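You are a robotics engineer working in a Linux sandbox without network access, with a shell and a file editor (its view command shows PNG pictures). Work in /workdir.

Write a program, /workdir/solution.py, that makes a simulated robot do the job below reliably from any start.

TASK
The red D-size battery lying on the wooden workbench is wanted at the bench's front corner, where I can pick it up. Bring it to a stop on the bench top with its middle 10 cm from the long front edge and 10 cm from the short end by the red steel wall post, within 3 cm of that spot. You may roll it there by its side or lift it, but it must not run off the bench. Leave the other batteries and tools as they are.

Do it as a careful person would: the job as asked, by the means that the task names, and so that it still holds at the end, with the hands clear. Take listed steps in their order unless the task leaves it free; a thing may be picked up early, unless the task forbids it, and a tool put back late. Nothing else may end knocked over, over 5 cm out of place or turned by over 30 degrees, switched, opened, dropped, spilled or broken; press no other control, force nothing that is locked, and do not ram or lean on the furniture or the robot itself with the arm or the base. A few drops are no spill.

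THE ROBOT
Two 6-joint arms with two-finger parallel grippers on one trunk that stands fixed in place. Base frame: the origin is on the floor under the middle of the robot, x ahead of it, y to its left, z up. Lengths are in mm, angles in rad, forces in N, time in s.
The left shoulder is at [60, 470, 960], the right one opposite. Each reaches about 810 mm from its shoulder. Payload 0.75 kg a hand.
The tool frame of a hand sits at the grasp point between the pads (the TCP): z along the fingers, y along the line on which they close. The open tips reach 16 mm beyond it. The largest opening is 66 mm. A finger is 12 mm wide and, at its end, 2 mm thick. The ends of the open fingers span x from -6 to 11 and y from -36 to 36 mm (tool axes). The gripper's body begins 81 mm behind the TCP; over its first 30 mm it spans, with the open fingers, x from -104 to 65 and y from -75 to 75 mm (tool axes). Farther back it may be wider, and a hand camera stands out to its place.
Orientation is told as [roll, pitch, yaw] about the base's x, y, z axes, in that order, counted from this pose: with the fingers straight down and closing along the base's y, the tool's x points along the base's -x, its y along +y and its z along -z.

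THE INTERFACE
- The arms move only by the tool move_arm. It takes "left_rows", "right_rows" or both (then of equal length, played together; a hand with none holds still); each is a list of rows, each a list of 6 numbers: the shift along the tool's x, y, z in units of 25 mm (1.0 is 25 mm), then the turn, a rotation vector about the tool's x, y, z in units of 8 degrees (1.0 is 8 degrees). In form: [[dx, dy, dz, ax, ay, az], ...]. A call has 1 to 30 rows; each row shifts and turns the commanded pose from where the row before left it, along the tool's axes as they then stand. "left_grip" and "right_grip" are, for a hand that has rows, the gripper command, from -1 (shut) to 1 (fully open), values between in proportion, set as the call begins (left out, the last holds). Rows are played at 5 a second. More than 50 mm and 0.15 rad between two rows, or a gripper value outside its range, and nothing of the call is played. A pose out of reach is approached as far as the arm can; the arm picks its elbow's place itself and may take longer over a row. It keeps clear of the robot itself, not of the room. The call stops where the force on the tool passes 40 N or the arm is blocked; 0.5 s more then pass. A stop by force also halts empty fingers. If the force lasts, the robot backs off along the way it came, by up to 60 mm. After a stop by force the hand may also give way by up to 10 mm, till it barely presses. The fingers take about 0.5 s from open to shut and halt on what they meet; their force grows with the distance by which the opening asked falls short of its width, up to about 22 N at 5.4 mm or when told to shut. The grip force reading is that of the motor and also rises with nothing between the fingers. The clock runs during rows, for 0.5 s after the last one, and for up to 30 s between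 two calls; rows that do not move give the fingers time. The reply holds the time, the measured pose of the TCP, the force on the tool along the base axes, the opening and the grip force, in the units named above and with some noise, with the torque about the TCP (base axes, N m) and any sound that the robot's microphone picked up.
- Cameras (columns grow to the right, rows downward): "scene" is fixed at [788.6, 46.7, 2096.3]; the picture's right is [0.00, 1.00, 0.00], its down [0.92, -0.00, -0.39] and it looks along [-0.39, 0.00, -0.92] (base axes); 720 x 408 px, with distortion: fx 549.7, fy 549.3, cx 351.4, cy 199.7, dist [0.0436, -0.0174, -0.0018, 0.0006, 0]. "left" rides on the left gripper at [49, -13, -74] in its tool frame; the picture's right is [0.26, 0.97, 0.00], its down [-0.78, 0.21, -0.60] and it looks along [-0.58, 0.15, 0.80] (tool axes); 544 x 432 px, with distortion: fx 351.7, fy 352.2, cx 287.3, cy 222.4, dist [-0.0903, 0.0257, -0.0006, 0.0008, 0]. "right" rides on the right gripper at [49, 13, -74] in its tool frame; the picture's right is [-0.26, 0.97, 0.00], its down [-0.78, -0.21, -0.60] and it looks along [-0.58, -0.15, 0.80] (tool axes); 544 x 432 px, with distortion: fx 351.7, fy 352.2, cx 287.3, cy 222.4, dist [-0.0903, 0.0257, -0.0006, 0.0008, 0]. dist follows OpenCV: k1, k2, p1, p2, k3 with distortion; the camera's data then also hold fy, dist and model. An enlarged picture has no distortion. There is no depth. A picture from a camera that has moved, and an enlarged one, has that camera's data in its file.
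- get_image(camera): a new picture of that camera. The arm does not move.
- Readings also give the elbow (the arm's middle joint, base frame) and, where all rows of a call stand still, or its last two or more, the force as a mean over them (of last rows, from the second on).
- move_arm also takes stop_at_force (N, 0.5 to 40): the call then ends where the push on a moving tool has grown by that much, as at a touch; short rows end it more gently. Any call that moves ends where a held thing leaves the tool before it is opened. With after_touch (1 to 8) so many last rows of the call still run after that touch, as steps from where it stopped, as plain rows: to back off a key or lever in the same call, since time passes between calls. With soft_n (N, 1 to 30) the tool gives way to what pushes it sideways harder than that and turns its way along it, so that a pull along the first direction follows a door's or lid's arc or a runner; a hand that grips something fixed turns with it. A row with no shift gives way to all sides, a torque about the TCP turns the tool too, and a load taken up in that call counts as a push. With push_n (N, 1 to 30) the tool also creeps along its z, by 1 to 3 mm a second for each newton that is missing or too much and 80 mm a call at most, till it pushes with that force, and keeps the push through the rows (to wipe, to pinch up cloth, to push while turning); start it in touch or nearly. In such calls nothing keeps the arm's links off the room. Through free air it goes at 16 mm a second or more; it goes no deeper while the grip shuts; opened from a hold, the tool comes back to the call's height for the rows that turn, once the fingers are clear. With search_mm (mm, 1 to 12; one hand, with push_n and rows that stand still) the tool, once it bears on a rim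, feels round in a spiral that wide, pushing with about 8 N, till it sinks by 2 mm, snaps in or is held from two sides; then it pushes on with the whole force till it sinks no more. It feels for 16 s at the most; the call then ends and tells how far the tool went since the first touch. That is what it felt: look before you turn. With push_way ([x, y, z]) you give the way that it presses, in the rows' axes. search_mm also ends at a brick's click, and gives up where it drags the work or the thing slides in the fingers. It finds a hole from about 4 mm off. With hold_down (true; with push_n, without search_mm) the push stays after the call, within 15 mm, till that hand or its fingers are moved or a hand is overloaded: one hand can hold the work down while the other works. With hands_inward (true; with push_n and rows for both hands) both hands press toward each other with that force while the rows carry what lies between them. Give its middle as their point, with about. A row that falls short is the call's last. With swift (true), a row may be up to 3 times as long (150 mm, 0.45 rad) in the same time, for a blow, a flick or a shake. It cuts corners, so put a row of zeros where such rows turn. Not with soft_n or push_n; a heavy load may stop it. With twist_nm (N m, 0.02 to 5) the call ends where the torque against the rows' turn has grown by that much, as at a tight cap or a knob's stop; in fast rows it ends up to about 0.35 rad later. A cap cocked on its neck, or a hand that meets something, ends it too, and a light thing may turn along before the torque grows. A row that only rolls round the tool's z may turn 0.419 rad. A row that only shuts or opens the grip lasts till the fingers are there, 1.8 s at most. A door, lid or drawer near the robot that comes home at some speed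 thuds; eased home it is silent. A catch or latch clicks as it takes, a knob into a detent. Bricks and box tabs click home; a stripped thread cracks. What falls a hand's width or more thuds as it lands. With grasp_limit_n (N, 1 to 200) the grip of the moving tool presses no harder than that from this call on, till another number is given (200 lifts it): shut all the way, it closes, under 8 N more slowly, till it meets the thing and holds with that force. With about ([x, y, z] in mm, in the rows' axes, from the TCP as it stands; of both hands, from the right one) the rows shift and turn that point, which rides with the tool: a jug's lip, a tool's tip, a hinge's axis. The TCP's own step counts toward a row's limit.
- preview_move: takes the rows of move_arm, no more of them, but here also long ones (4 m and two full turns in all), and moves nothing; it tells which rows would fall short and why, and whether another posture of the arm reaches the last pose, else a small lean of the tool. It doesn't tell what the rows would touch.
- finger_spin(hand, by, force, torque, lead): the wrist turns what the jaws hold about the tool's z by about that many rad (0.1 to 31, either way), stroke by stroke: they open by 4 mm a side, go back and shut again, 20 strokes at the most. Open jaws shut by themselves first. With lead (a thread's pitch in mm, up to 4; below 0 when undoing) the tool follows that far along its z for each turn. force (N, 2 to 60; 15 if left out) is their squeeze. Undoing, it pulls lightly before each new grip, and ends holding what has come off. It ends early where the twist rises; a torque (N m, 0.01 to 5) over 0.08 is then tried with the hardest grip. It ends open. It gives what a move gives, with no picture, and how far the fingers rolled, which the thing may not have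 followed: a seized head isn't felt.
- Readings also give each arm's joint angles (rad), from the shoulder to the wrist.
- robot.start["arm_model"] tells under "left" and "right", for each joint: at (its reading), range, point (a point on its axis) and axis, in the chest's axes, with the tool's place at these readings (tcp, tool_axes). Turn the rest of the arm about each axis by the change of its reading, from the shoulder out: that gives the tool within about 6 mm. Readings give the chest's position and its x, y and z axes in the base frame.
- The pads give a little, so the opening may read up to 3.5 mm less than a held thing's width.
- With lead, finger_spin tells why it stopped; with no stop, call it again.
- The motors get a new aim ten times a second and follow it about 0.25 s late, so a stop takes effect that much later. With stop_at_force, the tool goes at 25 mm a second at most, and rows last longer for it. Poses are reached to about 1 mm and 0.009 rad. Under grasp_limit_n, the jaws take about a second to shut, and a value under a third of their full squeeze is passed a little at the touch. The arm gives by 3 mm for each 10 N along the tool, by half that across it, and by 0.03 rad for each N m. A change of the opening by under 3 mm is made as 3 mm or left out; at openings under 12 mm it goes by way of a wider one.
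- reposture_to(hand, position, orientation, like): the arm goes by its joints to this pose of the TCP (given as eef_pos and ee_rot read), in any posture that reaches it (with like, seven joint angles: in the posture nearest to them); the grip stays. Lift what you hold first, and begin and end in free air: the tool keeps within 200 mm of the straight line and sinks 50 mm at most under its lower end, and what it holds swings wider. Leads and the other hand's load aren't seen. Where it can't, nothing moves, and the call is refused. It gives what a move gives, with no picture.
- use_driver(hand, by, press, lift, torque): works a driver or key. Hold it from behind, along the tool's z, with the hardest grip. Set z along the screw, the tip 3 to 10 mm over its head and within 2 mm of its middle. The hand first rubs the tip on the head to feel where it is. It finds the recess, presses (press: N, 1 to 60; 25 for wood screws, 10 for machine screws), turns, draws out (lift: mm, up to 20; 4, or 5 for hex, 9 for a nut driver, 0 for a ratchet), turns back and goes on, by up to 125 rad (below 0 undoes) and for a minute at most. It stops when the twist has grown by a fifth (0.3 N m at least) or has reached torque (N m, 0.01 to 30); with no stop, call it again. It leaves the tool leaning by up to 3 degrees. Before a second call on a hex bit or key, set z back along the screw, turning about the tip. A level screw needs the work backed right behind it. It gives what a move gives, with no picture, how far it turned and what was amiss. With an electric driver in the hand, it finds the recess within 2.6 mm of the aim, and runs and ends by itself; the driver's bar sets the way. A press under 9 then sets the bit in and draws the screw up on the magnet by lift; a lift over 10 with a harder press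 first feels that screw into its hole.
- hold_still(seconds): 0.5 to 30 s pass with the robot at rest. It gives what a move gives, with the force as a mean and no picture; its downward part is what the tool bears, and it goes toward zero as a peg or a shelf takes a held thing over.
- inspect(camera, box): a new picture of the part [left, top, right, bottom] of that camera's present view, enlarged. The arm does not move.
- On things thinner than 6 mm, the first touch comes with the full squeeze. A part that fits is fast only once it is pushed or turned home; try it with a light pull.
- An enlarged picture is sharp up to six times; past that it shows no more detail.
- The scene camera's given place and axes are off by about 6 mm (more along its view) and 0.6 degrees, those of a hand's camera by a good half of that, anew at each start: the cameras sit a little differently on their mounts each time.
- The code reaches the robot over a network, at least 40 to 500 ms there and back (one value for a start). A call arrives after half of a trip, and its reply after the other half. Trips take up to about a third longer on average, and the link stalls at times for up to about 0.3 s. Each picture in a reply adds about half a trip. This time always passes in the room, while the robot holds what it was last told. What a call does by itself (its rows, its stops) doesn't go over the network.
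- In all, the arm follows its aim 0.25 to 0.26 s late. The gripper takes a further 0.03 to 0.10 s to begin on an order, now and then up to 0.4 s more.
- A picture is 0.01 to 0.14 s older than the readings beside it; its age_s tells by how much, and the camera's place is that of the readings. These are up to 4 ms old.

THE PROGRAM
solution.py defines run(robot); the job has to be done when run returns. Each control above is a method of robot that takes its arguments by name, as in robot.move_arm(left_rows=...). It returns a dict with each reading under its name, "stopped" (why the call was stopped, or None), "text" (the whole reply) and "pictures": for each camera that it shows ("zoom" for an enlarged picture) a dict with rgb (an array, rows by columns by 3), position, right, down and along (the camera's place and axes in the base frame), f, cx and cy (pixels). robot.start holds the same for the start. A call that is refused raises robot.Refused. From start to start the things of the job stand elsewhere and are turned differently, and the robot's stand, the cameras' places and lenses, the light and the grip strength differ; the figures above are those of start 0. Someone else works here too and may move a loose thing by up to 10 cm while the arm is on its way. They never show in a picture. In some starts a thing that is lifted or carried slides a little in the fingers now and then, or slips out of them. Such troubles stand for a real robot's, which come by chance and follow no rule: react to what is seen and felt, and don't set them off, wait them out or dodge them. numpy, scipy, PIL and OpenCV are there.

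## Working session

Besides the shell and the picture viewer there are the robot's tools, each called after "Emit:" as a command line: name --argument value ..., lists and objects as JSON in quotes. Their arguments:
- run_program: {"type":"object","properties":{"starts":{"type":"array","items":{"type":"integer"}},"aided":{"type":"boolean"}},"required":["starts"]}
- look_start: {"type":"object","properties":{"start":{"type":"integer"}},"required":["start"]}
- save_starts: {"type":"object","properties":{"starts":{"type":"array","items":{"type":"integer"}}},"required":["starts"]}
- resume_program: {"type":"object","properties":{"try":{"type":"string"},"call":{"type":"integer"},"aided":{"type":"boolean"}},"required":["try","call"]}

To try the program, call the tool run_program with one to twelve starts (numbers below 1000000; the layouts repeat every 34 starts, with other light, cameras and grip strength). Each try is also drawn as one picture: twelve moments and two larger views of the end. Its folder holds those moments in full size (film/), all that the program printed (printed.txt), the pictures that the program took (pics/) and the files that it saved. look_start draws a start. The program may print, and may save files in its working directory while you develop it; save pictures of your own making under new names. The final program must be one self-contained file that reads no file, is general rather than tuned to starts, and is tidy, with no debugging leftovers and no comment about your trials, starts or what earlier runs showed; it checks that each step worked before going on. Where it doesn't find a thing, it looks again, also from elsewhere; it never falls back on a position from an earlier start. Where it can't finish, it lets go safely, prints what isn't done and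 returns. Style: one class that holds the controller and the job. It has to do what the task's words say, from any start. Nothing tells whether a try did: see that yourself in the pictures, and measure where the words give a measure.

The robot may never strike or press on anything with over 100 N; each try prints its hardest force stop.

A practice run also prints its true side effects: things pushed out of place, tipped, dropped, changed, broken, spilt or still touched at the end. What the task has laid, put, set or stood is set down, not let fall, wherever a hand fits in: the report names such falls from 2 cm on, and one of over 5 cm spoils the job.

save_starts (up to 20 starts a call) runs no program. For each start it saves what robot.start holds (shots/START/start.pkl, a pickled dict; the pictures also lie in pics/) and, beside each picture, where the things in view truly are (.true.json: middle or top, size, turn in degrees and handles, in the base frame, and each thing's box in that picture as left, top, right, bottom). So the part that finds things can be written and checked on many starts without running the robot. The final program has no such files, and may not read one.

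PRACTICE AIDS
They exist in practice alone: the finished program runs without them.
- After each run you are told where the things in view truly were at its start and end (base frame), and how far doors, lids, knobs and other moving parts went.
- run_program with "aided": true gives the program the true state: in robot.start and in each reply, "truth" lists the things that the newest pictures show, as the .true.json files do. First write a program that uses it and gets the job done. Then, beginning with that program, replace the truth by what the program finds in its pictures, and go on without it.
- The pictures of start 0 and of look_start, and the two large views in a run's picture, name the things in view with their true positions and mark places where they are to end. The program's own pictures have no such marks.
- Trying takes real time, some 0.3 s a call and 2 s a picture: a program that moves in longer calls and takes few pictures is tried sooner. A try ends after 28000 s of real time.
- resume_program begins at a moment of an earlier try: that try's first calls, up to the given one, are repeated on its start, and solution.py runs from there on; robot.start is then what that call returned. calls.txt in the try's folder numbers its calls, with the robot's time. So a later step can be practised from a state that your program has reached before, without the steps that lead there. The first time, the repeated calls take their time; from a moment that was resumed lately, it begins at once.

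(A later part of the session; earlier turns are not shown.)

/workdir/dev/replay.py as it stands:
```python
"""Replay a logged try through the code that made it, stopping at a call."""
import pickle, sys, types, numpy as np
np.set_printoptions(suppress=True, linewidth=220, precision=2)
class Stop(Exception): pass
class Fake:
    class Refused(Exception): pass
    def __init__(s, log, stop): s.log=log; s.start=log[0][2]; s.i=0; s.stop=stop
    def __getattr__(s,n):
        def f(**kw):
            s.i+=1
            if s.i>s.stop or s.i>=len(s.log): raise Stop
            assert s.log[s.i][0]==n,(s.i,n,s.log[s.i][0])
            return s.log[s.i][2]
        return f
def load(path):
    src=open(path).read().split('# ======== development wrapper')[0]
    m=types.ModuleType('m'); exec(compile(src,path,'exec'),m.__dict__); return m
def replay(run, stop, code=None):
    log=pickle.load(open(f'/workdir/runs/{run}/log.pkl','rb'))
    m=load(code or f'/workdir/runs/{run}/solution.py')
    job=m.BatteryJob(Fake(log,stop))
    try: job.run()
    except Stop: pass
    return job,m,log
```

```bash
cd /workdir && sed -n 330,620p src/main.py
```

```text
        return matches

    def _grain(self, view, cells):
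        rgb, _ = self._sample(view, cells)
        shade = np.log(rgb.sum(axis=2) + 12)
        grain = cv2.GaussianBlur(shade, (0, 0), 1) - cv2.GaussianBlur(shade, (0, 0), 5)
        wood = (self._wood_votes(view, cells) > 0) & (np.linalg.norm(cells - view.eye, axis=2) < 360)
        wood = cv2.morphologyEx(wood.astype(np.uint8), cv2.MORPH_CLOSE, np.ones((5, 5)))
        wood = cv2.erode(wood, np.ones((9, 9))) > 0
        return np.clip(grain, -0.05, 0.05) * wood, wood

    @staticmethod
    def _peak(score):
        """Where a clear maximum lies, to a fraction of a cell."""
        row, column = np.unravel_index(score.argmax(), score.shape)
        if score[row, column] < 0.65 or not 0 < min(row, column) <= max(row, column) < len(score) - 1:
            return None
        low, top, high = np.array([score[row - 1:row + 2, column], score[row, column - 1:column + 2]]).T
        return np.array([row, column]) + (low - high) / (2 * (low + high - 2 * top) - 1e-9)

    # ---------------------------------------------------------------- finding the battery

    def _survey(self):
        """Draw both arms back and look for the battery with the scene camera."""
        for arm in self.arms:
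            self._tuck(arm)
        for _ in range(2):
            view = self._view(self.robot.get_image(camera="scene")["pictures"]["scene"])
            battery = self._battery_in_scene(view, height_doubt=0.5)
            if battery is not None:
                return battery
        return None

    def _battery_in_scene(self, view, height_doubt):
        """Enlarge each red patch on the bench, nearest the spot first, till one is the battery."""
        self.scene = view
        rows, columns = view.clear.shape
        for blob in sorted(self._red_blobs(view), key=self._miss)[:5]:
            column, row = np.clip(self._project(view, blob.centre), (60, 34), (columns - 60, rows - 34)).astype(int).tolist()
            reply = self.robot.inspect(camera="scene", box=[column - 60, row - 34, column + 60, row + 34])
            battery = self._battery_in(self._view(reply["pictures"]["zoom"]), height_doubt, 1.3)
            if battery is not None:
                self._hide(view, battery)
                return battery
        return None

    def _search_by_hand(self):
        """Scan the bench with the cameras of both hands."""
        for arm in sorted(self.arms, key=lambda a: np.linalg.norm(a.shoulder - self._from_bench(*SPOT))):
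            for along, back in ((100, 120), (100, 240), (100, 360), (220, 300), (220, 150)):
                place = self._from_bench(along, back)
                if np.linalg.norm(place - arm.shoulder) < 780:
                    self._calibrate(arm)
                    battery = self._look_over(arm, place, spins=(0,))
                    if battery is not None:
                        return battery
        raise RuntimeError("it is nowhere to be seen")

    def _look_over(self, arm, place, spins=(0, 40, -40)):
        """Look down on a place from several sides, following up any red patch seen near it."""
        spins, height, follow_ups = list(spins), VIEW_HEIGHT, 2
        while spins:
            self._travel(arm, self._view_pose(arm, place, height, spins[0]), trim=False)
            view = self._hand_view(arm)
            battery = self._look(arm, view)
            if battery is not None:
                return battery
            leads = [blob.centre for blob in self._red_blobs(view) if 12 < np.linalg.norm((blob.centre - place)[:2]) < 160]
            if leads and follow_ups:
                place, follow_ups = min(leads, key=lambda lead: np.linalg.norm(lead - place)), follow_ups - 1
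            else:
                spins, height = spins[1:], VIEW_HEIGHT + 45
        return None

    def _look(self, arm, view=None):
        view = view or self._hand_view(arm)
        battery = self._battery_in(view, 1.0, 0.9)
        if battery is not None:
            self._hide(view, battery)
            self.close_views.append(view)
        return battery

    def _still_there(self, arm, battery):
        """True if the hand's camera sees the red sleeve where it was."""
        view = self._hand_view(arm)
        rgb, seen = self._sample(view, self._rims(view, battery.centre, battery.yaw, (-23, -8, 7), share=0.7)[None])
        return (self._redness(rgb[seen]) > RED).sum() >= 0.45 * seen.sum()

    @staticmethod
    def _redness(rgb):
        return rgb[..., 0] - 1.4 * rgb[..., 1]

    def _red_blobs(self, view):
        """Red patches on the bench that are no larger than the battery's sleeve."""
        redness = self._redness(cv2.GaussianBlur(view.rgb, (0, 0), 0.7))
        level = self.bench.origin[2] + RADIUS
        joined = cv2.morphologyEx((redness > RED).astype(np.uint8), cv2.MORPH_CLOSE, np.ones((5, 5)))
        _, labels, stats, middles = cv2.connectedComponentsWithStats(joined)
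        blobs = []
        for label in 1 + np.flatnonzero(stats[1:, cv2.CC_STAT_AREA] > 40):
            patch = labels == label
            mask = ndimage.binary_fill_holes(patch & (redness > 0.3 * np.percentile(redness[patch], 90)))
            centre = self._on_level(view, middles[label], level)
            scale = (centre - view.eye) @ view.axes[2] / view.f
            if scale > 0 and 250 < mask.sum() * scale ** 2 < 2600 and self._on_bench(centre)[:2].min() > -20:
                blobs.append(Record(centre=centre, mask=mask.astype(np.uint8), scale=scale))
        return blobs

    def _battery_in(self, view, height_doubt, worst_fit):
        """The red patch, if any, that has the outline of the sleeve and a white band beside it."""
        fits = [fit for blob in self._red_blobs(view) for fit in self._fit_sleeve(view, blob, height_doubt)]
        fits = [fit for fit in fits if fit.misfit < worst_fit and fit.banded]
        return max(fits, key=lambda fit: np.log(fit.whiteness + 1) - fit.misfit, default=None)

    def _fit_sleeve(self, view, blob, height_doubt):
        """Fit the sleeve's outline to a red patch, starting from several directions."""
        outside, inside = (np.maximum(cv2.distanceTransform(mask, cv2.DIST_L2, 5) - 0.5, 0)
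                           for mask in (1 - blob.mask, blob.mask))
        distance = (outside - inside) * blob.scale
        sleeve_red = np.median(view.rgb[blob.mask > 0, 0])

        def residuals(values):
            rims = self._rims(view, values[:3], values[3], SLEEVE).reshape(2, -1, 3)
            sides = np.linspace(rims[0, [0, -1]], rims[1, [0, -1]], 11)[1:-1]
            pixels = self._project(view, np.r_[rims[:, 3:-3].reshape(-1, 3), sides.reshape(-1, 3)])
            gaps = ndimage.map_coordinates(distance, pixels.T[::-1], order=1, mode="nearest")
            return np.r_[gaps, (values[2] - blob.centre[2]) / height_doubt]

        for yaw in np.arange(0, 360, 45) * DEG:
            start = blob.centre - np.mean(SLEEVE) * self._turn("Z", yaw)[:, 0]
            fit = least_squares(lambda step: residuals(np.r_[start, yaw] + step), np.zeros(4),
                                loss="soft_l1", f_scale=0.7, x_scale=[5, 5, 5, 0.2], max_nfev=30)
            centre, heading = start + fit.x[:3], yaw + fit.x[3]
            band = self._sample(view, self._rims(view, centre, heading, WHITE_BAND, share=0.8)[None])[0][0]
            red, green, blue = np.median(band, axis=0)
            yield Record(centre=centre, yaw=heading, misfit=np.abs(fit.fun).mean(),
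                         banded=blue > 0.65 * red and green > 0.6 * sleeve_red,
                         whiteness=blue + np.percentile(band[:, 2], 10))

    @staticmethod
    def _rims(view, centre, yaw, stations, radius=RADIUS, share=1.0):
        """Points on the battery's side that faces the camera, at stations along its axis."""
        axis = np.array([np.cos(yaw), np.sin(yaw), 0.0])
        toward = view.eye - centre
        toward = toward - axis * (toward @ axis)
        distance = np.linalg.norm(toward)
        angles = np.linspace(-share, share, 15)[:, None] * np.arccos(min(radius / distance, 1.0))
        arc = (np.cos(angles) * toward + np.sin(angles) * np.cross(axis, toward)) * radius / distance
        return centre + np.concatenate([arc + station * axis for station in stations])

    def _hide(self, view, battery):
        """Take the battery out of a view, so that it is not mapped as an obstacle."""
        pad = 3.0 if view.arm else 7.0
        ends = (-HALF_LENGTH - pad, HALF_LENGTH + pad)
        front = self._rims(view, battery.centre, battery.yaw, ends, RADIUS + pad)
        self._blank(view, self._project(view, np.r_[front, 2 * battery.centre - front]))

    # ---------------------------------------------------------------- pictures

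    def _view(self, picture, arm=None):
        """A picture without distortion, with its camera's place and the part that can be used."""
        f, middle = picture["f"], np.array([picture["cx"], picture["cy"]])
        ideal = np.array([[f, 0, middle[0]], [0, f, middle[1]], [0, 0, 1]])
        lens = ideal.copy()
        lens[1, 1] = picture.get("fy", f)
        rgb = np.asarray(picture["rgb"], np.float32)
        rgb = cv2.undistort(np.dstack([rgb, np.ones_like(rgb[..., 0])]), lens, np.array(picture.get("dist", [0] * 5), float), None, ideal)
        eye = np.array(picture["position"]) + (0 if arm else self.scene_shift)
        axes = np.array([picture[name] for name in ("right", "down", "along")])
        return Record(rgb=rgb[..., :3].copy(), clear=(rgb[..., 3] > 0.99).astype(np.uint8),
                      f=f, middle=middle, eye=eye, axes=axes, arm=arm)

    def _hand_view(self, arm):
        view = self._view(self.robot.get_image(camera=arm.name)["pictures"][arm.name], arm)
        position, axes = self._read_pose(arm)
        for side in (-1, 1):
            self._blank(view, self._project(view, position + self._finger(self._gap(arm), side, pad=5.0) @ axes.T))
        view.joints = self._joints(arm) - arm.zero
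        view.in_tool = ((view.eye - position) @ axes, view.axes @ axes)
        self._place_camera(view)
        return view

    def _place_camera(self, view):
        """Put a hand's camera where the calibration says that it was."""
        arm, (eye, axes) = view.arm, view.in_tool
        position, tool = self._forward(arm, view.joints + arm.zero)
        view.eye = position + tool @ (eye + arm.mount[:3])
        view.axes = axes @ (tool @ Rotation.from_rotvec(arm.mount[3:]).as_matrix()).T

    @staticmethod
    def _blank(view, pixels):
        cv2.fillConvexPoly(view.clear, cv2.convexHull(np.round(pixels).astype(np.int32)), 0)

    @staticmethod
    def _project(view, points):
        local = (points - view.eye) @ view.axes.T
        return np.clip(view.middle + view.f * local[..., :2] / np.maximum(local[..., 2:], 1.0), -3e4, 3e4)

    @staticmethod
    def _on_level(view, pixels, level):
        rays = (pixels - view.middle) / view.f @ view.axes[:2] + view.axes[2]
        return view.eye + rays * (level - view.eye[2]) / rays[..., 2:]

    def _sample(self, view, cells):
        pixels = self._project(view, cells).astype(np.float32)
        return (cv2.remap(view.rgb, pixels, None, cv2.INTER_LINEAR),
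                cv2.remap(view.clear, pixels, None, cv2.INTER_NEAREST) > 0)

    def _tint(self, view, cells):
        """Warmth and redness of the cells, both free of brightness, and which cells are seen."""
        rgb, seen = self._sample(view, cells)
        red, green, blue = np.moveaxis(np.log(cv2.GaussianBlur(rgb, (0, 0), 0.8) + 4), 2, 0)
        return np.dstack([1.5 * green - blue - 0.5 * red, red - green]), seen

    def _learn_wood(self, camera, views):
        ticks = np.arange(30.0, 260.0, 4.0)
        samples = [self._tint(view, self._from_bench(ticks[:, None], ticks[None, :])) for view in views]
        self.wood[camera] = np.median(np.concatenate([tint[seen] for tint, seen in samples]), axis=0)

    def _wood_votes(self, view, cells):
        """Up to 1 where a cell has the colour of the bench, down to -1 where not, 0 where unseen."""
        tint, seen = self._tint(view, cells)
        warmth, redness = np.moveaxis(tint - self.wood[view.arm.name if view.arm else "scene"], 2, 0)
        margin = np.minimum.reduce([warmth + 0.09, 0.22 - warmth, 0.16 - np.abs(redness)])
        return np.clip(margin / 0.04, -1, 1) * seen

    # ---------------------------------------------------------------- planning

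    def _map_room(self):
        """Return a function that tells how far points are from the clutter and the post."""
        step = 1.5
        ticks = np.arange(0.0, 600.0, step)
        cells = self._from_bench(ticks[:, None], ticks[None, :])
        taken = self._wood_votes(self.scene, cells) < 0
        if self.close_views:
            votes = np.array([self._wood_votes(view, cells) for view in self.close_views[-3:]])
            taken = np.where(votes.any(axis=0), votes.max(axis=0) <= 0, taken)
        taken[:16] = taken[:, :16] = False
        taken = cv2.morphologyEx(taken.astype(np.uint8), cv2.MORPH_OPEN, np.ones((7, 7)))
        outside, inside = (cv2.distanceTransform(mask, cv2.DIST_L2, 5) for mask in (1 - taken, taken))
        distance = np.minimum(outside - inside, 200) * step

        def room(points):
            local = self._on_bench(points)
            index = np.clip(np.round(local[..., :2] / step), 0, len(ticks) - 1).astype(int)
            clutter = np.maximum(distance[index[..., 0], index[..., 1]], local[..., 2] - CLUTTER_HEIGHT)
            return np.minimum(clutter, self._post_room(points))
        return room

    def _post_room(self, points):
        local = self._on_bench(points)
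        return np.maximum(local[..., 0] - POST_ZONE[0], POST_ZONE[1] - local[..., 1])

    def _plan(self, battery):
        """Choose the hand, the grip, the place to set the battery down and the way there."""
        room = self._map_room()
        options = []
        for arm, pitch, roll in product(self.arms, (0, 10, 20, 30, 38, 45), (0, -12, 12)):
            tilt = self._turn("XY", roll * DEG, -pitch * DEG) @ FINGERS_DOWN
            grips = self._grips(arm, battery, tilt, room)
            if grips:
                grip = min(grips, key=lambda option: option.cost)
                place, cost = self._placing(arm, grip, battery, room)
                grip.place = place
                grip.cost += cost + 0.25 * pitch + 0.8 * abs(roll) + (0 if arm.calibrated else 12)
                options += [grip] if place is not None else []
        if not options:
            raise RuntimeError("neither hand can reach it")
        plan = min(options, key=lambda option: option.cost)
        plan.route = self._route(plan, battery, room)
        return plan

    def _grips(self, arm, battery, tilt, room):
        """All grips on the battery's sides at one tilt of the hand that the arm can make."""
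        grips = []
        for end, skew, slide, gap in product((0, 180), (0, -9, 9, -18, 18), (0, -10, 10), (MAX_GAP, 54, 44)):
            if gap < 2 * RADIUS / np.cos(skew * DEG) + 20 * np.tan(abs(skew) * DEG) + 9:
                continue
            heading = battery.yaw + (end + skew) * DEG
            turn = self._turn("Z", heading)
            hand = self._hand(gap) @ tilt.T
            outward = np.cross([1.0, 0.0, 0.0], tilt[:, 1])
            outward = outward / outward[2]
            rise = max(0.0, TIP_HEIGHT - RADIUS - hand[:, 2].min())
            middle = np.r_[battery.centre[:2], self.bench.origin[2] + RADIUS] + slide * self._turn("Z", battery.yaw)[:, 0]
            grip = (middle + turn @ outward * rise, turn @ tilt)
            near = self._backed(grip)
            strain = self._strain(arm, near, grip)
            if rise > 11 or strain == np.inf:
                continue
            sweep = np.linspace(grip[0], near[0], 4)[:, None] + hand @ turn.T
```

```bash
cd /workdir && sed -n 620,1000p src/main.py; cat src/dev.sh; cat src/spy.py; cat dev/score.py
```

```text
            sweep = np.linspace(grip[0], near[0], 4)[:, None] + hand @ turn.T
            cost = (6 * max(0.0, 9 - room(sweep).min()) + 1.2 * abs(skew) + 0.6 * abs(slide) + 0.3 * (MAX_GAP - gap)
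                    + 1.2 * strain + 4 * abs(self._inverse(arm, grip)[5]) - 5 * self._is_at(arm, near, 12, 7 * DEG))
            grips.append(Record(arm=arm, grip=grip, gap=gap, heading=heading, cost=cost))
        return grips

    def _placing(self, arm, plan, battery, room):
        """The pose that lays the battery on the spot, or as near it as this grip reaches."""
        offset, hand = plan.grip[0] - battery.centre, self._hand(max(plan.gap, RELEASE_GAPS[-1]))
        spots = sorted(product((0, -8, -25, -45), (0, 8, 35, 70)), key=np.linalg.norm)
        best = (None, np.inf)
        for shortfall in spots:
            miss = np.linalg.norm(shortfall)
            base_cost = miss if miss < CLOSE_ENOUGH - 4 else 40 + 0.2 * miss
            middle = self._from_bench(*(SPOT + shortfall))
            if base_cost >= best[1] or miss > max(0.0, self._miss(battery) - CLOSE_ENOUGH / 2):
                break
            for angle in np.arange(-120, 121, 15):
                turn = self._turn("Z", angle * DEG)
                place = (np.r_[(middle + turn @ offset)[:2], plan.grip[0][2]], turn @ plan.grip[1])
                cost = base_cost + 0.05 * abs(angle)
                if cost < best[1]:
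                    cost += 1.2 * self._strain(arm, self._backed(place), place)
                    cost += 6 * max(0.0, 12 - room(place[0] + hand @ place[1].T).min())
                    best = min(best, (place, cost), key=lambda option: option[1])
        return best

    def _route(self, plan, battery, room):
        """The low way with most room: straight or round the clutter, and only else over it."""
        (start, start_axes), (end, end_axes) = plan.grip, plan.place
        axis = self._turn("Z", battery.yaw)
        outline = np.array(list(product((-HALF_LENGTH, 0, HALF_LENGTH), (-RADIUS, RADIUS), (-RADIUS,))))
        load = np.r_[self._hand(2 * RADIUS), (battery.centre + outline @ axis.T - start) @ start_axes]
        vias = [(start + end) / 2] + [start + reach * self._turn("Z", angle)[:, 0]
                                      for reach in (50, 110) for angle in np.arange(0, 360, 30) * DEG]
        halfway = self._line(plan.grip, plan.place, 2)[0][1]
        routes = []
        for lift, via, axes in product((CARRY_HEIGHT, CLUTTER_HEIGHT + 6), vias, (halfway, start_axes)):
            route = [(position + lift * UP, turn) for position, turn in (plan.grip, (via, axes), plan.place)]
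            poses = self._line(route[0], route[1], 8) + self._line(route[1], route[2], 12)
            points = np.array([position + load @ turn.T for position, turn in poses])
            edge = self._on_bench(np.array([position for position, _ in poses]))[:, :2].min(axis=1)
            cost = (np.maximum(0, 14 - room(points).min(axis=1)).sum() + np.maximum(0, 45 - edge).sum()
                    + sum(min(30, 0.1 * self._strain(plan.arm, pose)) for pose in poses[::2])
                    + 0.1 * (np.linalg.norm(via - start) + np.linalg.norm(end - via)) + 3 * lift)
            routes.append((cost, route))
        return min(routes, key=lambda option: option[0])[1]

    def _view_pose(self, arm, place, height, spin, tilt=0, roll=0):
        """A pose that points the hand at a place on the bench, leaning out as far as it must."""
        place = np.r_[place[:2], self.bench.origin[2]]
        outward = self._turn("Z", np.arctan2(*(place - arm.shoulder)[1::-1]))
        for effort in range(0, 220, 5):
            lean, short = min(effort, 30), 2 * max(effort - 30, 0)
            axes = outward @ self._turn("YXZ", -(tilt + lean) * DEG, roll * DEG, spin * DEG) @ FINGERS_DOWN
            position = place + axes[:, 2] * height / axes[2, 2] - short * outward[:, 0]
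            intrusion = 15 - self._post_room(position + self._hand(MAX_GAP) @ axes.T).min()
            pose = (position - max(0.0, intrusion) * self.bench.axes[:, 1], axes)
            if self._strain(arm, pose) < 3:
                return pose
        raise RuntimeError(f"the {arm.name} hand cannot look at the bench")

    @staticmethod
    def _backed(pose, height=NEAR_HEIGHT):
        """The pose drawn back along the fingers till it is so much higher."""
        position, axes = pose
        return position + axes[:, 2] * height / axes[2, 2], axes

    @staticmethod
    def _finger(gap, side, pad=0.0):
        share = np.linspace(0, 1, 8)[:, None]
        tip = np.array([[x, y, 16 + pad] for x in (-6 - pad, 11 + pad) for y in (-pad, 3 + pad)])
        root = np.array([[x, y, -60] for x in (-16 - pad, 24 + pad) for y in (-pad, 30 + pad)])
        points = (tip + share[..., None] * (root - tip)).reshape(-1, 3)
        return (points + [0, gap / 2, 0]) * [1, side, 1]

    def _hand(self, gap):
        """Points on the fingers, the front of the gripper's body and the camera, in tool axes."""
        body = product(np.linspace(-104, 65, 7), np.linspace(-75, 75, 7), [-81])
        camera = product((38, 68), (-35, 0, 35), [-66])
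        return np.r_[self._finger(gap, -1), self._finger(gap, 1), list(body), list(camera)]

    # ---------------------------------------------------------------- the arms

    def _describe_arm(self, name):
        model = self.state["arm_model"][name]
        chain = np.array([model["point"][1], model["point"][3], model["point"][5], model["tcp"]])
        shoulder = chain[0] + self.state["chest position"]
        return Record(name=name, shoulder=shoulder, told_shoulder=shoulder,
                      links=np.linalg.norm(np.diff(chain, axis=0), axis=1),
                      zero=np.zeros(6), mount=np.zeros(6), slack=np.zeros(6), calibrated=False, tucked=False)

    @staticmethod
    def _turn(order, *angles):
        return Rotation.from_euler(order, angles if len(angles) > 1 else angles[0]).as_matrix()

    def _forward(self, arm, joints):
        upper = self._turn("ZY", joints[0], joints[1])
        fore = self._turn("ZY", joints[0], joints[1] + joints[2])
        axes = fore @ self._turn("ZYZ", *joints[3:])
        return arm.shoulder + arm.links @ [upper[:, 2], fore[:, 2], axes[:, 2]], axes

    def _inverse(self, arm, pose):
        upper, fore, tool = arm.links
        wrist = pose[0] - tool * pose[1][:, 2] - arm.shoulder
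        span = min(np.linalg.norm(wrist), 0.997 * (upper + fore))
        heading = np.arctan2(wrist[1], wrist[0])
        shoulder = (np.arctan2(np.hypot(*wrist[:2]), wrist[2])
                    - np.arccos((upper ** 2 + span ** 2 - fore ** 2) / (2 * upper * span)))
        elbow = np.arccos((span ** 2 - upper ** 2 - fore ** 2) / (2 * upper * fore))
        in_forearm = self._turn("ZY", heading, shoulder + elbow).T @ pose[1]
        return np.r_[heading, shoulder, elbow, Rotation.from_matrix(in_forearm).as_euler("ZYZ")]

    def _strain(self, arm, *poses):
        """Degrees by which the elbow is straighter than is easy; infinite out of reach."""
        strain = 0.0
        for pose in poses:
            span = np.linalg.norm(pose[0] - arm.links[2] * pose[1][:, 2] - arm.shoulder)
            if not 150 < span < np.cos(LEAST_BEND / 2) * arm.links[:2].sum():
                return np.inf
            joints = self._inverse(arm, pose) - arm.zero
            if np.any((joints < JOINT_LOW) | (joints > JOINT_HIGH)):
                return np.inf
            strain = max(strain, (EASY_BEND - joints[2]) / DEG)
        return strain

    def _read_pose(self, arm):
        """The pose as the robot tells it, without the calibration."""
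        axes = self._turn("xyz", *self.state[f"{arm.name}_ee_rot"]) @ FINGERS_DOWN
        return np.array(self.state[f"{arm.name}_eef_pos"], float), axes

    def _joints(self, arm):
        position, axes = self._read_pose(arm)
        return self._inverse(arm, (position + arm.shoulder - arm.told_shoulder, axes)) + arm.zero

    def _pose(self, arm):
        return self._forward(arm, self._joints(arm))

    @staticmethod
    def _apart(one, other):
        return np.linalg.norm(other[0] - one[0]), Rotation.from_matrix(one[1].T @ other[1]).magnitude()

    def _is_at(self, arm, pose, distance, angle):
        shift, turn = self._apart(self._pose(arm), pose)
        return shift < distance and turn < angle

    @staticmethod
    def _line(start, end, steps):
        turn = Rotation.from_matrix(start[1].T @ end[1]).as_rotvec()
        return [(start[0] + share * (end[0] - start[0]), start[1] @ Rotation.from_rotvec(share * turn).as_matrix())
                for share in np.arange(1, steps + 1) / steps]

    def _gap(self, arm):
        return self.state[f"{arm.name}_finger_gap"]

    def _holding(self, arm):
        return 24 < self._gap(arm) < 43

    def _set_gap(self, arm, gap):
        if abs(self._gap(arm) - gap) > 1.5:
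            order = {f"{arm.name}_rows": [[0.0] * 6] * 2, f"{arm.name}_grip": float(2 * gap / MAX_GAP - 1)}
            self.state = self.robot.move_arm(**order)

    def _wait(self, seconds):
        self.state = self.robot.hold_still(seconds=seconds)

    def _tuck(self, arm, heading=None):
        """Draw the hand in toward its shoulder, high above the bench; there it can swing freely."""
        if heading is None:
            if arm.tucked:
                return
            heading = self._joints(arm)[0]
        turn = self._turn("Z", heading)
        self._swing(arm, (arm.shoulder + turn @ [TUCK_RADIUS, 0, TUCK_HEIGHT], turn @ FINGERS_DOWN))
        arm.tucked = True

    def _travel(self, arm, pose, trim=True):
        """Go through free air to a pose over the bench, with the other arm out of the way."""
        for other in self.arms:
            if other is not arm:
                self._tuck(other)
        if arm.tucked:
            self._tuck(arm, self._inverse(arm, pose)[0])
            arm.tucked = False
        self._swing(arm, pose)
        if trim and not self._is_at(arm, pose, 8, 3 * DEG):
            self._glide(arm, pose, 6)

    def _swing(self, arm, pose):
        """Move by the joints, in a slight arch so that the hand comes to the pose from above."""
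        def arch():
            start, end = self._joints(arm), self._inverse(arm, pose)
            shift, _ = self._apart(self._pose(arm), pose)
            steps = int(max(shift / 14, np.abs(end - start).sum() / 0.09)) + 2
            time = np.arange(1, steps + 1) / steps
            share = 0.7 * time + 0.3 * np.sin(time * np.pi / 2) ** 2
            path = start + share[:, None] * (end - start)
            path[:, 1] -= min(0.05, 0.004 * (steps - 2)) * np.sin(np.pi * share)
            return path

        if not self._drive(arm, arch):
            raise RuntimeError(f"the {arm.name} arm met something on its way")

    def _glide(self, arm, pose, step, trim=False):
        """Move in a straight line, then trim the pose if asked; False if the move was stopped."""
        def line():
            shift, turn = self._apart(self._pose(arm), pose)
            steps = int(max(shift / step, turn / 0.06)) + 1
            return [self._inverse(arm, waypoint) for waypoint in self._line(self._pose(arm), pose, steps)]

        for _ in range(4 if trim else 1):
            if not self._drive(arm, line):
                return False
            error = self._pose(arm)[0] - pose[0]
            if np.hypot(*error[:2]) < 2.5 and -4.5 < error[2] < 2.5:
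                break
        return True

    def _drive(self, arm, make_path):
        """Follow a path; go on after a force stop only if a nearly straight arm was still moving."""
        for _ in range(12):
            elbow = self._joints(arm)[2]
            if self._follow(arm, make_path()):
                return True
            bend = self._joints(arm)[2]
            if "limit" not in self.state["stopped"] or bend > EASY_BEND + 4 * DEG or abs(bend - elbow) < 1.5 * DEG:
                break
        return False

    def _follow(self, arm, path):
        """Lead the joints along a path, each aimed ahead by its dead band; False if stopped."""
        for first in range(0, len(path), 29):
            joints = self._joints(arm)
            position, axes = self._forward(arm, joints - arm.zero + arm.slack)
            rows = []
            for target in path[first:first + 29]:
                play = JOINT_PLAY + PLAY_PER_REACH * np.hypot(*(position - arm.shoulder)[:2])
                arm.slack = np.clip(arm.slack + TAKE_UP * (target - joints), -play, play)
                joints = target
                aim, aim_axes = self._forward(arm, joints - arm.zero + arm.slack)
                turn = Rotation.from_matrix(axes.T @ aim_axes).as_rotvec()
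                rows.append(np.r_[(aim - position) @ axes / 25, turn / (8 * DEG)].tolist())
                position, axes = aim, aim_axes
            self.state = self.robot.move_arm(**{f"{arm.name}_rows": rows + [[0.0] * 6]})
            if self.state["stopped"]:
                arm.slack = np.zeros(6)
                return False
        return True


def run(robot):
    BatteryJob(robot).run()
cd /workdir/src && python - <<'P'
m=open('main.py').read(); spy=open('spy.py').read()
spy=spy.replace("import pickle, time, traceback","import pickle, time, traceback\n_out=open('trace.txt','w')\ndef print(*a):\n    _out.write(' '.join(map(str,a))+'\\n'); _out.flush()\n    if str(a[0])[:4] in ('Done','Not ','Trac','The '): __import__('builtins').print(*a)")
open('/workdir/solution.py','w').write(m+spy)
P


# ======== development wrapper ========
import pickle, time, traceback
np.set_printoptions(suppress=True, linewidth=220, precision=1)
class Spy:
    def __init__(s, robot): s.r=robot; s.start=robot.start; s.Refused=robot.Refused; s.log=[('start',{},robot.start)]
    def __getattr__(s, n):
        def f(**kw):
            r=getattr(s.r,n)(**kw); s.log.append((n,kw,r))
            if r.get('stopped') or 'out of reach' in r['text']: print('   !!',len(s.log)-1,r.get('stopped'),'REACH' if 'out of reach' in r['text'] else '')
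            return r
        return f
def trace(job):
    J=job; rb=job.robot
    def truth():
        for n,k,r in rb.log[::-1]:
            for t in r.get('truth',[]):
                if t['name']=='d-size battery' and t['centre'][2]<948: return np.array(t['centre']),t['yaw']
            if 'truth' in r and r.get('pictures'): break
    def bat(b): return None if b is None else f"{b.centre} uv {J._on_bench(b.centre)} yaw {np.degrees(b.yaw)%360:.0f} fit {b.misfit:.2f} white {b.whiteness:.0f} truth {truth()}"
    def wrap(name,show):
        f=getattr(J,name)
        def g(*a,**k):
            t=time.process_time(); r=f(*a,**k); m=show(r,*a,**k)
            if m is not False: print(f"[{len(rb.log)-1:3d} {J.state['t']:5.0f}s cpu{time.process_time()-t:4.1f}] {name}",m)
            return r
        setattr(J,name,g)
    ang=lambda: round(float(np.degrees(np.arctan2(*J.bench.axes[1::-1,0]))),2)
    wrap('_find_bench',lambda r:f"{J.bench.origin} {ang()} {J.wood}")
    wrap('_measure_corner',lambda r:f"{J.bench.origin} {ang()} shift {J.scene_shift} goal {J._from_bench(*SPOT)}")
    wrap('_fit_hand',lambda r,arm,v:f"{arm.name} {r} zero {np.degrees(arm.zero)} mount {arm.mount[:3]} {np.degrees(arm.mount[3:])} shoulder {arm.shoulder-arm.told_shoulder} level {J.bench.origin[2]:.1f}")
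    wrap('_match_grain',lambda r,v,st,se:False if se>6 else f"{sum(len(m.here) for m in r)} across {sum(len(m.here) for m in r if m.one.arm is not m.other.arm)}")
    wrap('_battery_in',lambda r,v,*a:f"{v.arm.name if v.arm else 'scene'} {bat(r)}")
    wrap('_plan',lambda r,b:f"{r.arm.name} cost {r.cost:.0f} gap {r.gap} tilt {np.degrees(np.arccos(-r.grip[1][2,2])):.0f} roll {np.degrees(np.arcsin(r.grip[1][2,1])):.0f} skew {(np.degrees(r.heading-b.yaw)+90)%180-90:.0f} grip {r.grip[0]} q {np.degrees(J._inverse(r.arm,r.grip))} place {J._on_bench(r.place[0])} via {J._on_bench(r.route[1][0])}")
    wrap('_glide',lambda r,arm,pose,*a,**k:f"{r} to h={J._on_bench(pose[0])[2]:.0f} err {J._pose(arm)[0]-pose[0]} {np.degrees(J._apart(J._pose(arm),pose)[1]):.1f} gap {J._gap(arm)}")
    wrap('_still_there',lambda r,*a:r)
    wrap('_set_gap',lambda r,arm,g:f"{g:.0f} -> {J._gap(arm)}")
def run(robot):
    spy=Spy(robot); job=BatteryJob(spy); trace(job)
    try: job.run()
    except Exception: traceback.print_exc(); print(traceback.format_exc())
    finally: pickle.dump(spy.log,open('log.pkl','wb'))
import pickle,numpy as np,sys,glob,re,os
np.set_printoptions(suppress=True,precision=0,linewidth=200)
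for d in sorted(sum((glob.glob(f'/workdir/runs/{a}*') for a in sys.argv[1:]),[]),key=lambda d:(d.split('/')[-1][:3],int(d.split('start')[-1]))):
    if not os.path.exists(d+'/log.pkl'): print(d,'no log'); continue
    L=pickle.load(open(d+'/log.pkl','rb')); T={}; B=[]
    for i,(n,k,r) in enumerate(L):
        for t in r.get('truth',[]):
            T.setdefault(t['name'],t)
    yaw=T.get('battery tester',T.get('nailing block',{'yaw':-45}))['yaw']
    a=np.radians(yaw); R=np.array([[np.cos(a),-np.sin(a)],[np.sin(a),np.cos(a)]]); corner=None
    for k,uv in (('nailing block',(460,420)),('left nail',(390,420)),('main bench top',(880,400))):
        if k in T and corner is None: corner=np.array(T[k].get('centre',T[k].get('top')))[:2]-R@uv
    if corner is None: corner=pickle.load(open('/workdir/dev/corners.pkl','rb'))[int(d.split('start')[-1])%34][0]; note='~'
    else: note=''
    tester=T.get('battery tester')
    tray=np.array(T['battery tray']['centre'][:2]) if 'battery tray' in T else np.array([9e9,9e9])
    for i,(n,k,r) in enumerate(L):
        for t in r.get('truth',[]):
            if t['name']=='d-size battery' and np.linalg.norm(np.array(t['centre'][:2])-tray)>62: B.append((i,np.r_[(np.array(t['centre'][:2])-corner)@R,t['centre'][2]-946.5],t['yaw']-yaw))
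    tr=open(d+'/trace.txt').read()
    grips=len(re.findall(r'_set_gap 0 ->',tr)); cal=re.findall(r'_fit_hand (\w+) (\w+)',tr)
    jumps=[(b[0],round(float(np.linalg.norm(b[1]-a[1])))) for a,b in zip(B,B[1:]) if np.linalg.norm(b[1]-a[1])>3]
    print(d.split('/')[-1],'yaw',yaw,'from',B[0][1][:2],int(B[0][2]%360),'to',note,B[-1][1][:2],'MISS %.0f'%np.linalg.norm(B[-1][1][:2]-100),'grips',grips,[c[0][0]+c[1][0] for c in cal],'calls',len(L),'stops',tr.count('!!'),'|',tr.strip().split('\n')[-1][:60])
```

```bash
cd /workdir && cat dev/t_plan.py; nproc
```

```text
from replay import *
import json,glob,multiprocessing as mp
from types import SimpleNamespace as Record
m=load('/workdir/src/main.py'); DEG=np.pi/180
C=pickle.load(open('corners.pkl','rb'))
def setup(s):
    st=pickle.load(open(f'../shots/{s}/start.pkl','rb'))
    J=m.BatteryJob(Record(start=st)); c,a,b,y=C[s]
    a=np.radians(round(np.degrees(a)/45)*45)
    J.bench=Record(origin=np.r_[c,930.],axes=J._turn('Z',a)); T={}
    for f in glob.glob(f'../shots/{s}/pics/*.true.json'):
        j=json.load(open(f))
        for t in (j if isinstance(j,list) else j.get('things',j)): T.setdefault(t['name'],t)
    if 'battery tester' in T: t=J._on_bench(np.array(T['battery tester']['centre']))[:2]
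    elif 'battery tester minus contact' in T: t=J._on_bench(np.array(T['battery tester minus contact']['centre']))[:2]+[39,22]
    else: t=np.array([200,340.])
    boxes=[(t,np.array([70,45.])),(t+[-62,208],np.array([80,60.])),(np.array([460,420.]),np.array([110,55.]))]
    def dist(uv): return np.min([ (np.abs(uv-c)-h).max(-1) for c,h in boxes],axis=0)
    def room(points):
        l=J._on_bench(points); return np.minimum(np.maximum(dist(l[...,:2]),l[...,2]-42),J._post_room(points))
    J._map_room=lambda:room
    for arm in J.arms: arm.calibrated=False
    min(J.arms,key=lambda a:np.linalg.norm(a.shoulder-J._from_bench(100,100))).calibrated=True
    return J,np.array(b,float),np.radians(y),dist,room
def trial(arg):
    s,k=arg; J,b,y,dist,room=setup(s); rng=np.random.default_rng(s*100+k)
    if k:
        for _ in range(999):
            a=rng.uniform(0,2*np.pi); p=b+rng.uniform(40,100)*np.array([np.cos(a),np.sin(a),0]); y2=y+rng.uniform(-.6,.6)
            ends=np.array([J._on_bench(p+e*np.array([np.cos(y2),np.sin(y2),0]))[:2] for e in (-20,0,20)])
            if ends.min()>25 and dist(ends).min()>22 and np.linalg.norm(ends[1]-100)>40: b,y=p,y2; break
    B=Record(centre=b,yaw=y); out=f'{s:2d}.{k} uv {J._on_bench(b)[:2].round()} d {[int(np.linalg.norm((b-a.shoulder)[:2])) for a in J.arms]}'; worst=99; bad=False;clr=99
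    for i in range(4):
        if J._miss(B)<15: break
        try: P=J._plan(B)
        except RuntimeError as e: out+=' FAIL'; bad=True; break
        P.arm.calibrated=True
        poses=[P.grip,J._backed(P.grip),P.place,J._backed(P.place)]+P.route
        el=[J._inverse(P.arm,p)[2]/DEG for p in poses]; worst=min(worst,min(el))
        c=room(P.grip[0]+J._hand(P.gap)@P.grip[1].T).min(); clr=min(clr,c)
        out+=f' | {P.arm.name[0]} c{P.cost:.0f} t{np.degrees(np.arccos(min(1,-P.grip[1][2,2]))):.0f} r{np.degrees(np.arcsin(P.grip[1][2,1])):.0f} sk{(np.degrees(P.heading-B.yaw)+90)%180-90:.0f} g{P.gap:.0f} el {min(el[:2]):.0f},{min(el[2:4]):.0f} clr {c:.0f} lift {P.route[0][0][2]-P.grip[0][2]:.0f}'
        turn=P.place[1]@P.grip[1].T
        B=Record(centre=P.place[0]+turn@(B.centre-P.grip[0]),yaw=B.yaw+np.arctan2(turn[1,0],turn[0,0]))
    else: out+=' LOOP'; bad=True
    return out,worst,bad,i,clr
if __name__=='__main__':
    N=int(sys.argv[1])
    with mp.Pool() as p: R=p.map(trial,[(s,k) for s in range(34) for k in range(N)])
    for o,w,bad,i,c in R:
        if bad or (w<float(sys.argv[2]) or c<3): print(o)
    W=np.array([r[1] for r in R]); print('n',len(R),'bad',sum(r[2] for r in R),'transfers',np.bincount([r[3] for r in R]),'elbow<30,35,40',[(W<x).sum() for x in (30,35,40)])
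2
```

```bash
cd /workdir && sed -i 's/product((0, 180), (0, -9, 9, -18, 18), (0, -10, 10), (MAX_GAP, 54, 44))/product((0, 180), (0, -9, 9, -18, 18, -32, 32), (0, -10, 10), (MAX_GAP, 54, 44))/' src/main.py && cd dev && time OMP_NUM_THREADS=1 python t_plan.py 9 28
```

```text
 0.1 uv [130. 310.] d [652, 754] | l c70 t38 r0 sk0 g44 el 44,59 clr 2 lift 18
 0.8 uv [146. 307.] d [668, 751] | l c170 t45 r0 sk18 g54 el 29,60 clr -6 lift 18
11.1 uv [159. 236.] d [723, 672] | l c60 t45 r0 sk0 g44 el 25,46 clr 9 lift 18
15.2 uv [ 65. 253.] d [672, 636] | l c62 t45 r0 sk0 g66 el 50,20 clr 56 lift 18
21.0 uv [ 73. 340.] d [637, 720] | r c63 t45 r0 sk-18 g54 el 29,106 clr 9 lift 18
22.4 uv [147. 211.] d [720, 606] | l c48 t45 r0 sk0 g66 el 29,46 clr 22 lift 18
25.6 uv [217. 219.] d [724, 648] | l c61 t45 r0 sk0 g66 el 19,72 clr 19 lift 18
29.3 uv [ 82. 273.] d [700, 669] | r c73 t45 r0 sk32 g66 el 28,92 clr 10 lift 18
n 306 bad 0 transfers [  0 306] elbow<30,35,40 [np.int64(9), np.int64(18), np.int64(57)]
real	2m42.170s
user	5m6.866s
sys	0m0.380s
```

```bash
cd /workdir && sh src/dev.sh && python -c "import solution" && rm -f trace.txt
```

```text
(no output)
```

Emit:
run_program --starts '[4,6,7,8,9,10]' --aided true

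```text
start 4: the program ran to its end; ended at 122 s after 59 calls; force stops 0; side effects: none; picture: runs/014_start4/film.png
truly, at the start (base frame, mm): d-size battery middle [413.0, 272.0, 946.0], turned -23.0 degrees; battery tester minus contact middle [481.0, 346.0, 957.0], slid to -0.0 (shut 0.0, open 8.0); d-size battery middle [420.0, 544.0, 950.0], turned 0.0 degrees; battery tester middle [520.0, 368.0, 948.0], turned 0.0 degrees; battery tester test button middle [572.0, 398.0, 967.0], slid to -0.0 (shut 0.0, open 4.0); d-size battery middle [420.0, 599.0, 950.0], turned 0.0 degrees; battery tray middle [458.0, 576.0, 937.0], turned -90.0 degrees; d-size battery middle [495.0, 599.0, 950.0], turned 0.0 degrees; flat battery tub middle [460.0, 733.0, 955.0], turned -90.0 degrees; left nail middle [710.0, 520.0, 1001.0], slid to 0.0 (shut 0.0, open 26.0)
truly, at the end (base frame, mm): d-size battery middle [420.0, 202.0, 947.0], turned -23.0 degrees; battery tester minus contact middle [481.0, 346.0, 957.0], slid to -0.0 (shut 0.0, open 8.0); d-size battery middle [420.0, 544.0, 950.0], turned 0.0 degrees; battery tester middle [520.0, 368.0, 948.0], turned 0.0 degrees; d-size battery middle [420.0, 599.0, 950.0], turned 0.0 degrees; battery tray middle [458.0, 576.0, 937.0], turned -90.0 degrees; battery tester test button middle [572.0, 398.0, 967.0], slid to -0.0 (shut 0.0, open 4.0); d-size battery middle [495.0, 599.0, 950.0], turned 0.0 degrees
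truly, parts that move: battery tester minus contact slides from 0 (shut) to 8 (open) mm: -0 at the start, -0 to -0 on the way, -0 at the end; battery tester test button slides from 0 (shut) to 4 (open) mm: -0 at the start, -0 to -0 on the way, -0 at the end; left nail slides from 0 (shut) to 26 (open) mm: 0 at the start, 0 to 0 on the way, 0 at the end
Done: the battery rests 3 mm from the spot; the hands are clear.

start 6: the program ran to its end; ended at 227 s after 82 calls; force stops 0; side effects: none; picture: runs/014_start6/film.png
truly, at the start (base frame, mm): d-size battery middle [427.0, 24.0, 946.0], turned 154.0 degrees; battery tester minus contact middle [541.0, 2.0, 957.0], slid to -0.0 (shut 0.0, open 8.0); battery tester middle [584.0, -10.0, 948.0], turned -45.0 degrees; d-size battery middle [638.0, 185.0, 950.0], turned -45.0 degrees; battery tester test button middle [642.0, -25.0, 967.0], slid to -0.0 (shut 0.0, open 4.0); d-size battery middle [677.0, 224.0, 950.0], turned -45.0 degrees
truly, at the end (base frame, mm): d-size battery middle [367.0, -86.0, 946.0], turned 123.0 degrees
truly, parts that move: battery tester minus contact slides from 0 (shut) to 8 (open) mm: -0 at the start, -0 to -0 on the way, -0 at the end; battery tester test button slides from 0 (shut) to 4 (open) mm: -0 at the start, -0 to -0 on the way, -0 at the end; left nail slides from 0 (shut) to 26 (open) mm: 0 at the start, 0 to 0 on the way, 0 at the end; middle nail slides from 0 (shut) to 26 (open) mm: 0 at the start, 0 to 0 on the way, 0 at the end
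Done: the battery rests 5 mm from the spot; the hands are clear.

start 7: the program ran to its end; ended at 123 s after 57 calls; force stops 0; side effects: none; picture: runs/014_start7/film.png
truly, at the start (base frame, mm): d-size battery middle [470.0, -21.0, 946.0], turned 91.0 degrees; battery tester minus contact middle [554.0, 15.0, 957.0], slid to -0.0 (shut 0.0, open 8.0); battery tester middle [597.0, 3.0, 948.0], turned -45.0 degrees; d-size battery middle [651.0, 197.0, 950.0], turned -45.0 degrees; battery tester test button middle [655.0, -13.0, 967.0], slid to -0.0 (shut 0.0, open 4.0)
truly, at the end (base frame, mm): d-size battery middle [408.0, -51.0, 946.0], turned 91.0 degrees
truly, parts that move: battery tester minus contact slides from 0 (shut) to 8 (open) mm: -0 at the start, -0 to -0 on the way, -0 at the end; battery tester test button slides from 0 (shut) to 4 (open) mm: -0 at the start, -0 to -0 on the way, -0 at the end; left nail slides from 0 (shut) to 26 (open) mm: 0 at the start, 0 to 0 on the way, 0 at the end; middle nail slides from 0 (shut) to 26 (open) mm: 0 at the start, 0 to 0 on the way, 0 at the end
Done: the battery rests 1 mm from the spot; the hands are clear.

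start 8: the program ran to its end; ended at 139 s after 64 calls; force stops 0; side effects: none; picture: runs/014_start8/film.png
truly, at the start (base frame, mm): d-size battery middle [491.0, -42.0, 946.0], turned 79.0 degrees; battery tester minus contact middle [599.0, -11.0, 957.0], slid to -0.0 (shut 0.0, open 8.0); battery tester middle [642.0, -23.0, 948.0], turned -45.0 degrees
truly, at the end (base frame, mm): d-size battery middle [408.0, -123.0, 946.0], turned 78.0 degrees; main bench top top [1167.0, -460.0, 930.0], turned -135.0 degrees
truly, parts that move: battery tester minus contact slides from 0 (shut) to 8 (open) mm: -0 at the start, -0 to -0 on the way, -0 at the end; battery tester test button slides from 0 (shut) to 4 (open) mm: -0 at the start, -0 to -0 on the way, -0 at the end; left nail slides from 0 (shut) to 26 (open) mm: 0 at the start, 0 to 0 on the way, 0 at the end; middle nail slides from 0 (shut) to 26 (open) mm: 0 at the start, 0 to 0 on the way, 0 at the end
Done: the battery rests 2 mm from the spot; the hands are clear.

start 9: the program ran to its end; ended at 132 s after 60 calls; force stops 0; side effects: none; picture: runs/014_start9/film.png
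truly, at the start (base frame, mm): d-size battery middle [345.0, 308.0, 946.0], turned -144.0 degrees; battery tester minus contact middle [432.0, 448.0, 957.0], slid to -0.0 (shut 0.0, open 8.0); battery tester middle [471.0, 470.0, 948.0], turned 0.0 degrees; battery tester test button middle [523.0, 500.0, 967.0], slid to -0.0 (shut 0.0, open 4.0); d-size battery middle [371.0, 646.0, 950.0], turned 0.0 degrees
truly, at the end (base frame, mm): d-size battery middle [325.0, 200.0, 946.0], turned -144.0 degrees; battery tester minus contact middle [432.0, 448.0, 957.0], slid to -0.0 (shut 0.0, open 8.0); battery tester middle [471.0, 470.0, 948.0], turned 0.0 degrees; battery tester test button middle [523.0, 500.0, 967.0], slid to -0.0 (shut 0.0, open 4.0); d-size battery middle [371.0, 646.0, 950.0], turned 0.0 degrees
truly, parts that move: battery tester minus contact slides from 0 (shut) to 8 (open) mm: -0 at the start, -0 to -0 on the way, -0 at the end; battery tester test button slides from 0 (shut) to 4 (open) mm: -0 at the start, -0 to -0 on the way, -0 at the end; left nail slides from 0 (shut) to 26 (open) mm: 0 at the start, 0 to 0 on the way, 0 at the end; middle nail slides from 0 (shut) to 26 (open) mm: 0 at the start, 0 to 0 on the way, 0 at the end
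Done: the battery rests 4 mm from the spot; the hands are clear.

start 10: the program ran to its end; ended at 222 s after 90 calls; force stops 0; side effects: none; picture: runs/014_start10/film.png
truly, at the start (base frame, mm): d-size battery middle [438.0, 34.0, 946.0], turned -56.0 degrees; battery tester minus contact middle [519.0, -20.0, 957.0], slid to -0.0 (shut 0.0, open 8.0); battery tester middle [562.0, -32.0, 948.0], turned -45.0 degrees; battery tester test button middle [620.0, -47.0, 967.0], slid to -0.0 (shut 0.0, open 4.0)
truly, at the end (base frame, mm): d-size battery middle [372.0, -87.0, 946.0], turned -57.0 degrees
truly, parts that move: battery tester minus contact slides from 0 (shut) to 8 (open) mm: -0 at the start, -0 to -0 on the way, -0 at the end; battery tester test button slides from 0 (shut) to 4 (open) mm: -0 at the start, -0 to -0 on the way, -0 at the end; left nail slides from 0 (shut) to 26 (open) mm: 0 at the start, 0 to 0 on the way, 0 at the end; middle nail slides from 0 (shut) to 26 (open) mm: 0 at the start, 0 to 0 on the way, 0 at the end
Done: the battery rests 1 mm from the spot; the hands are clear.
```

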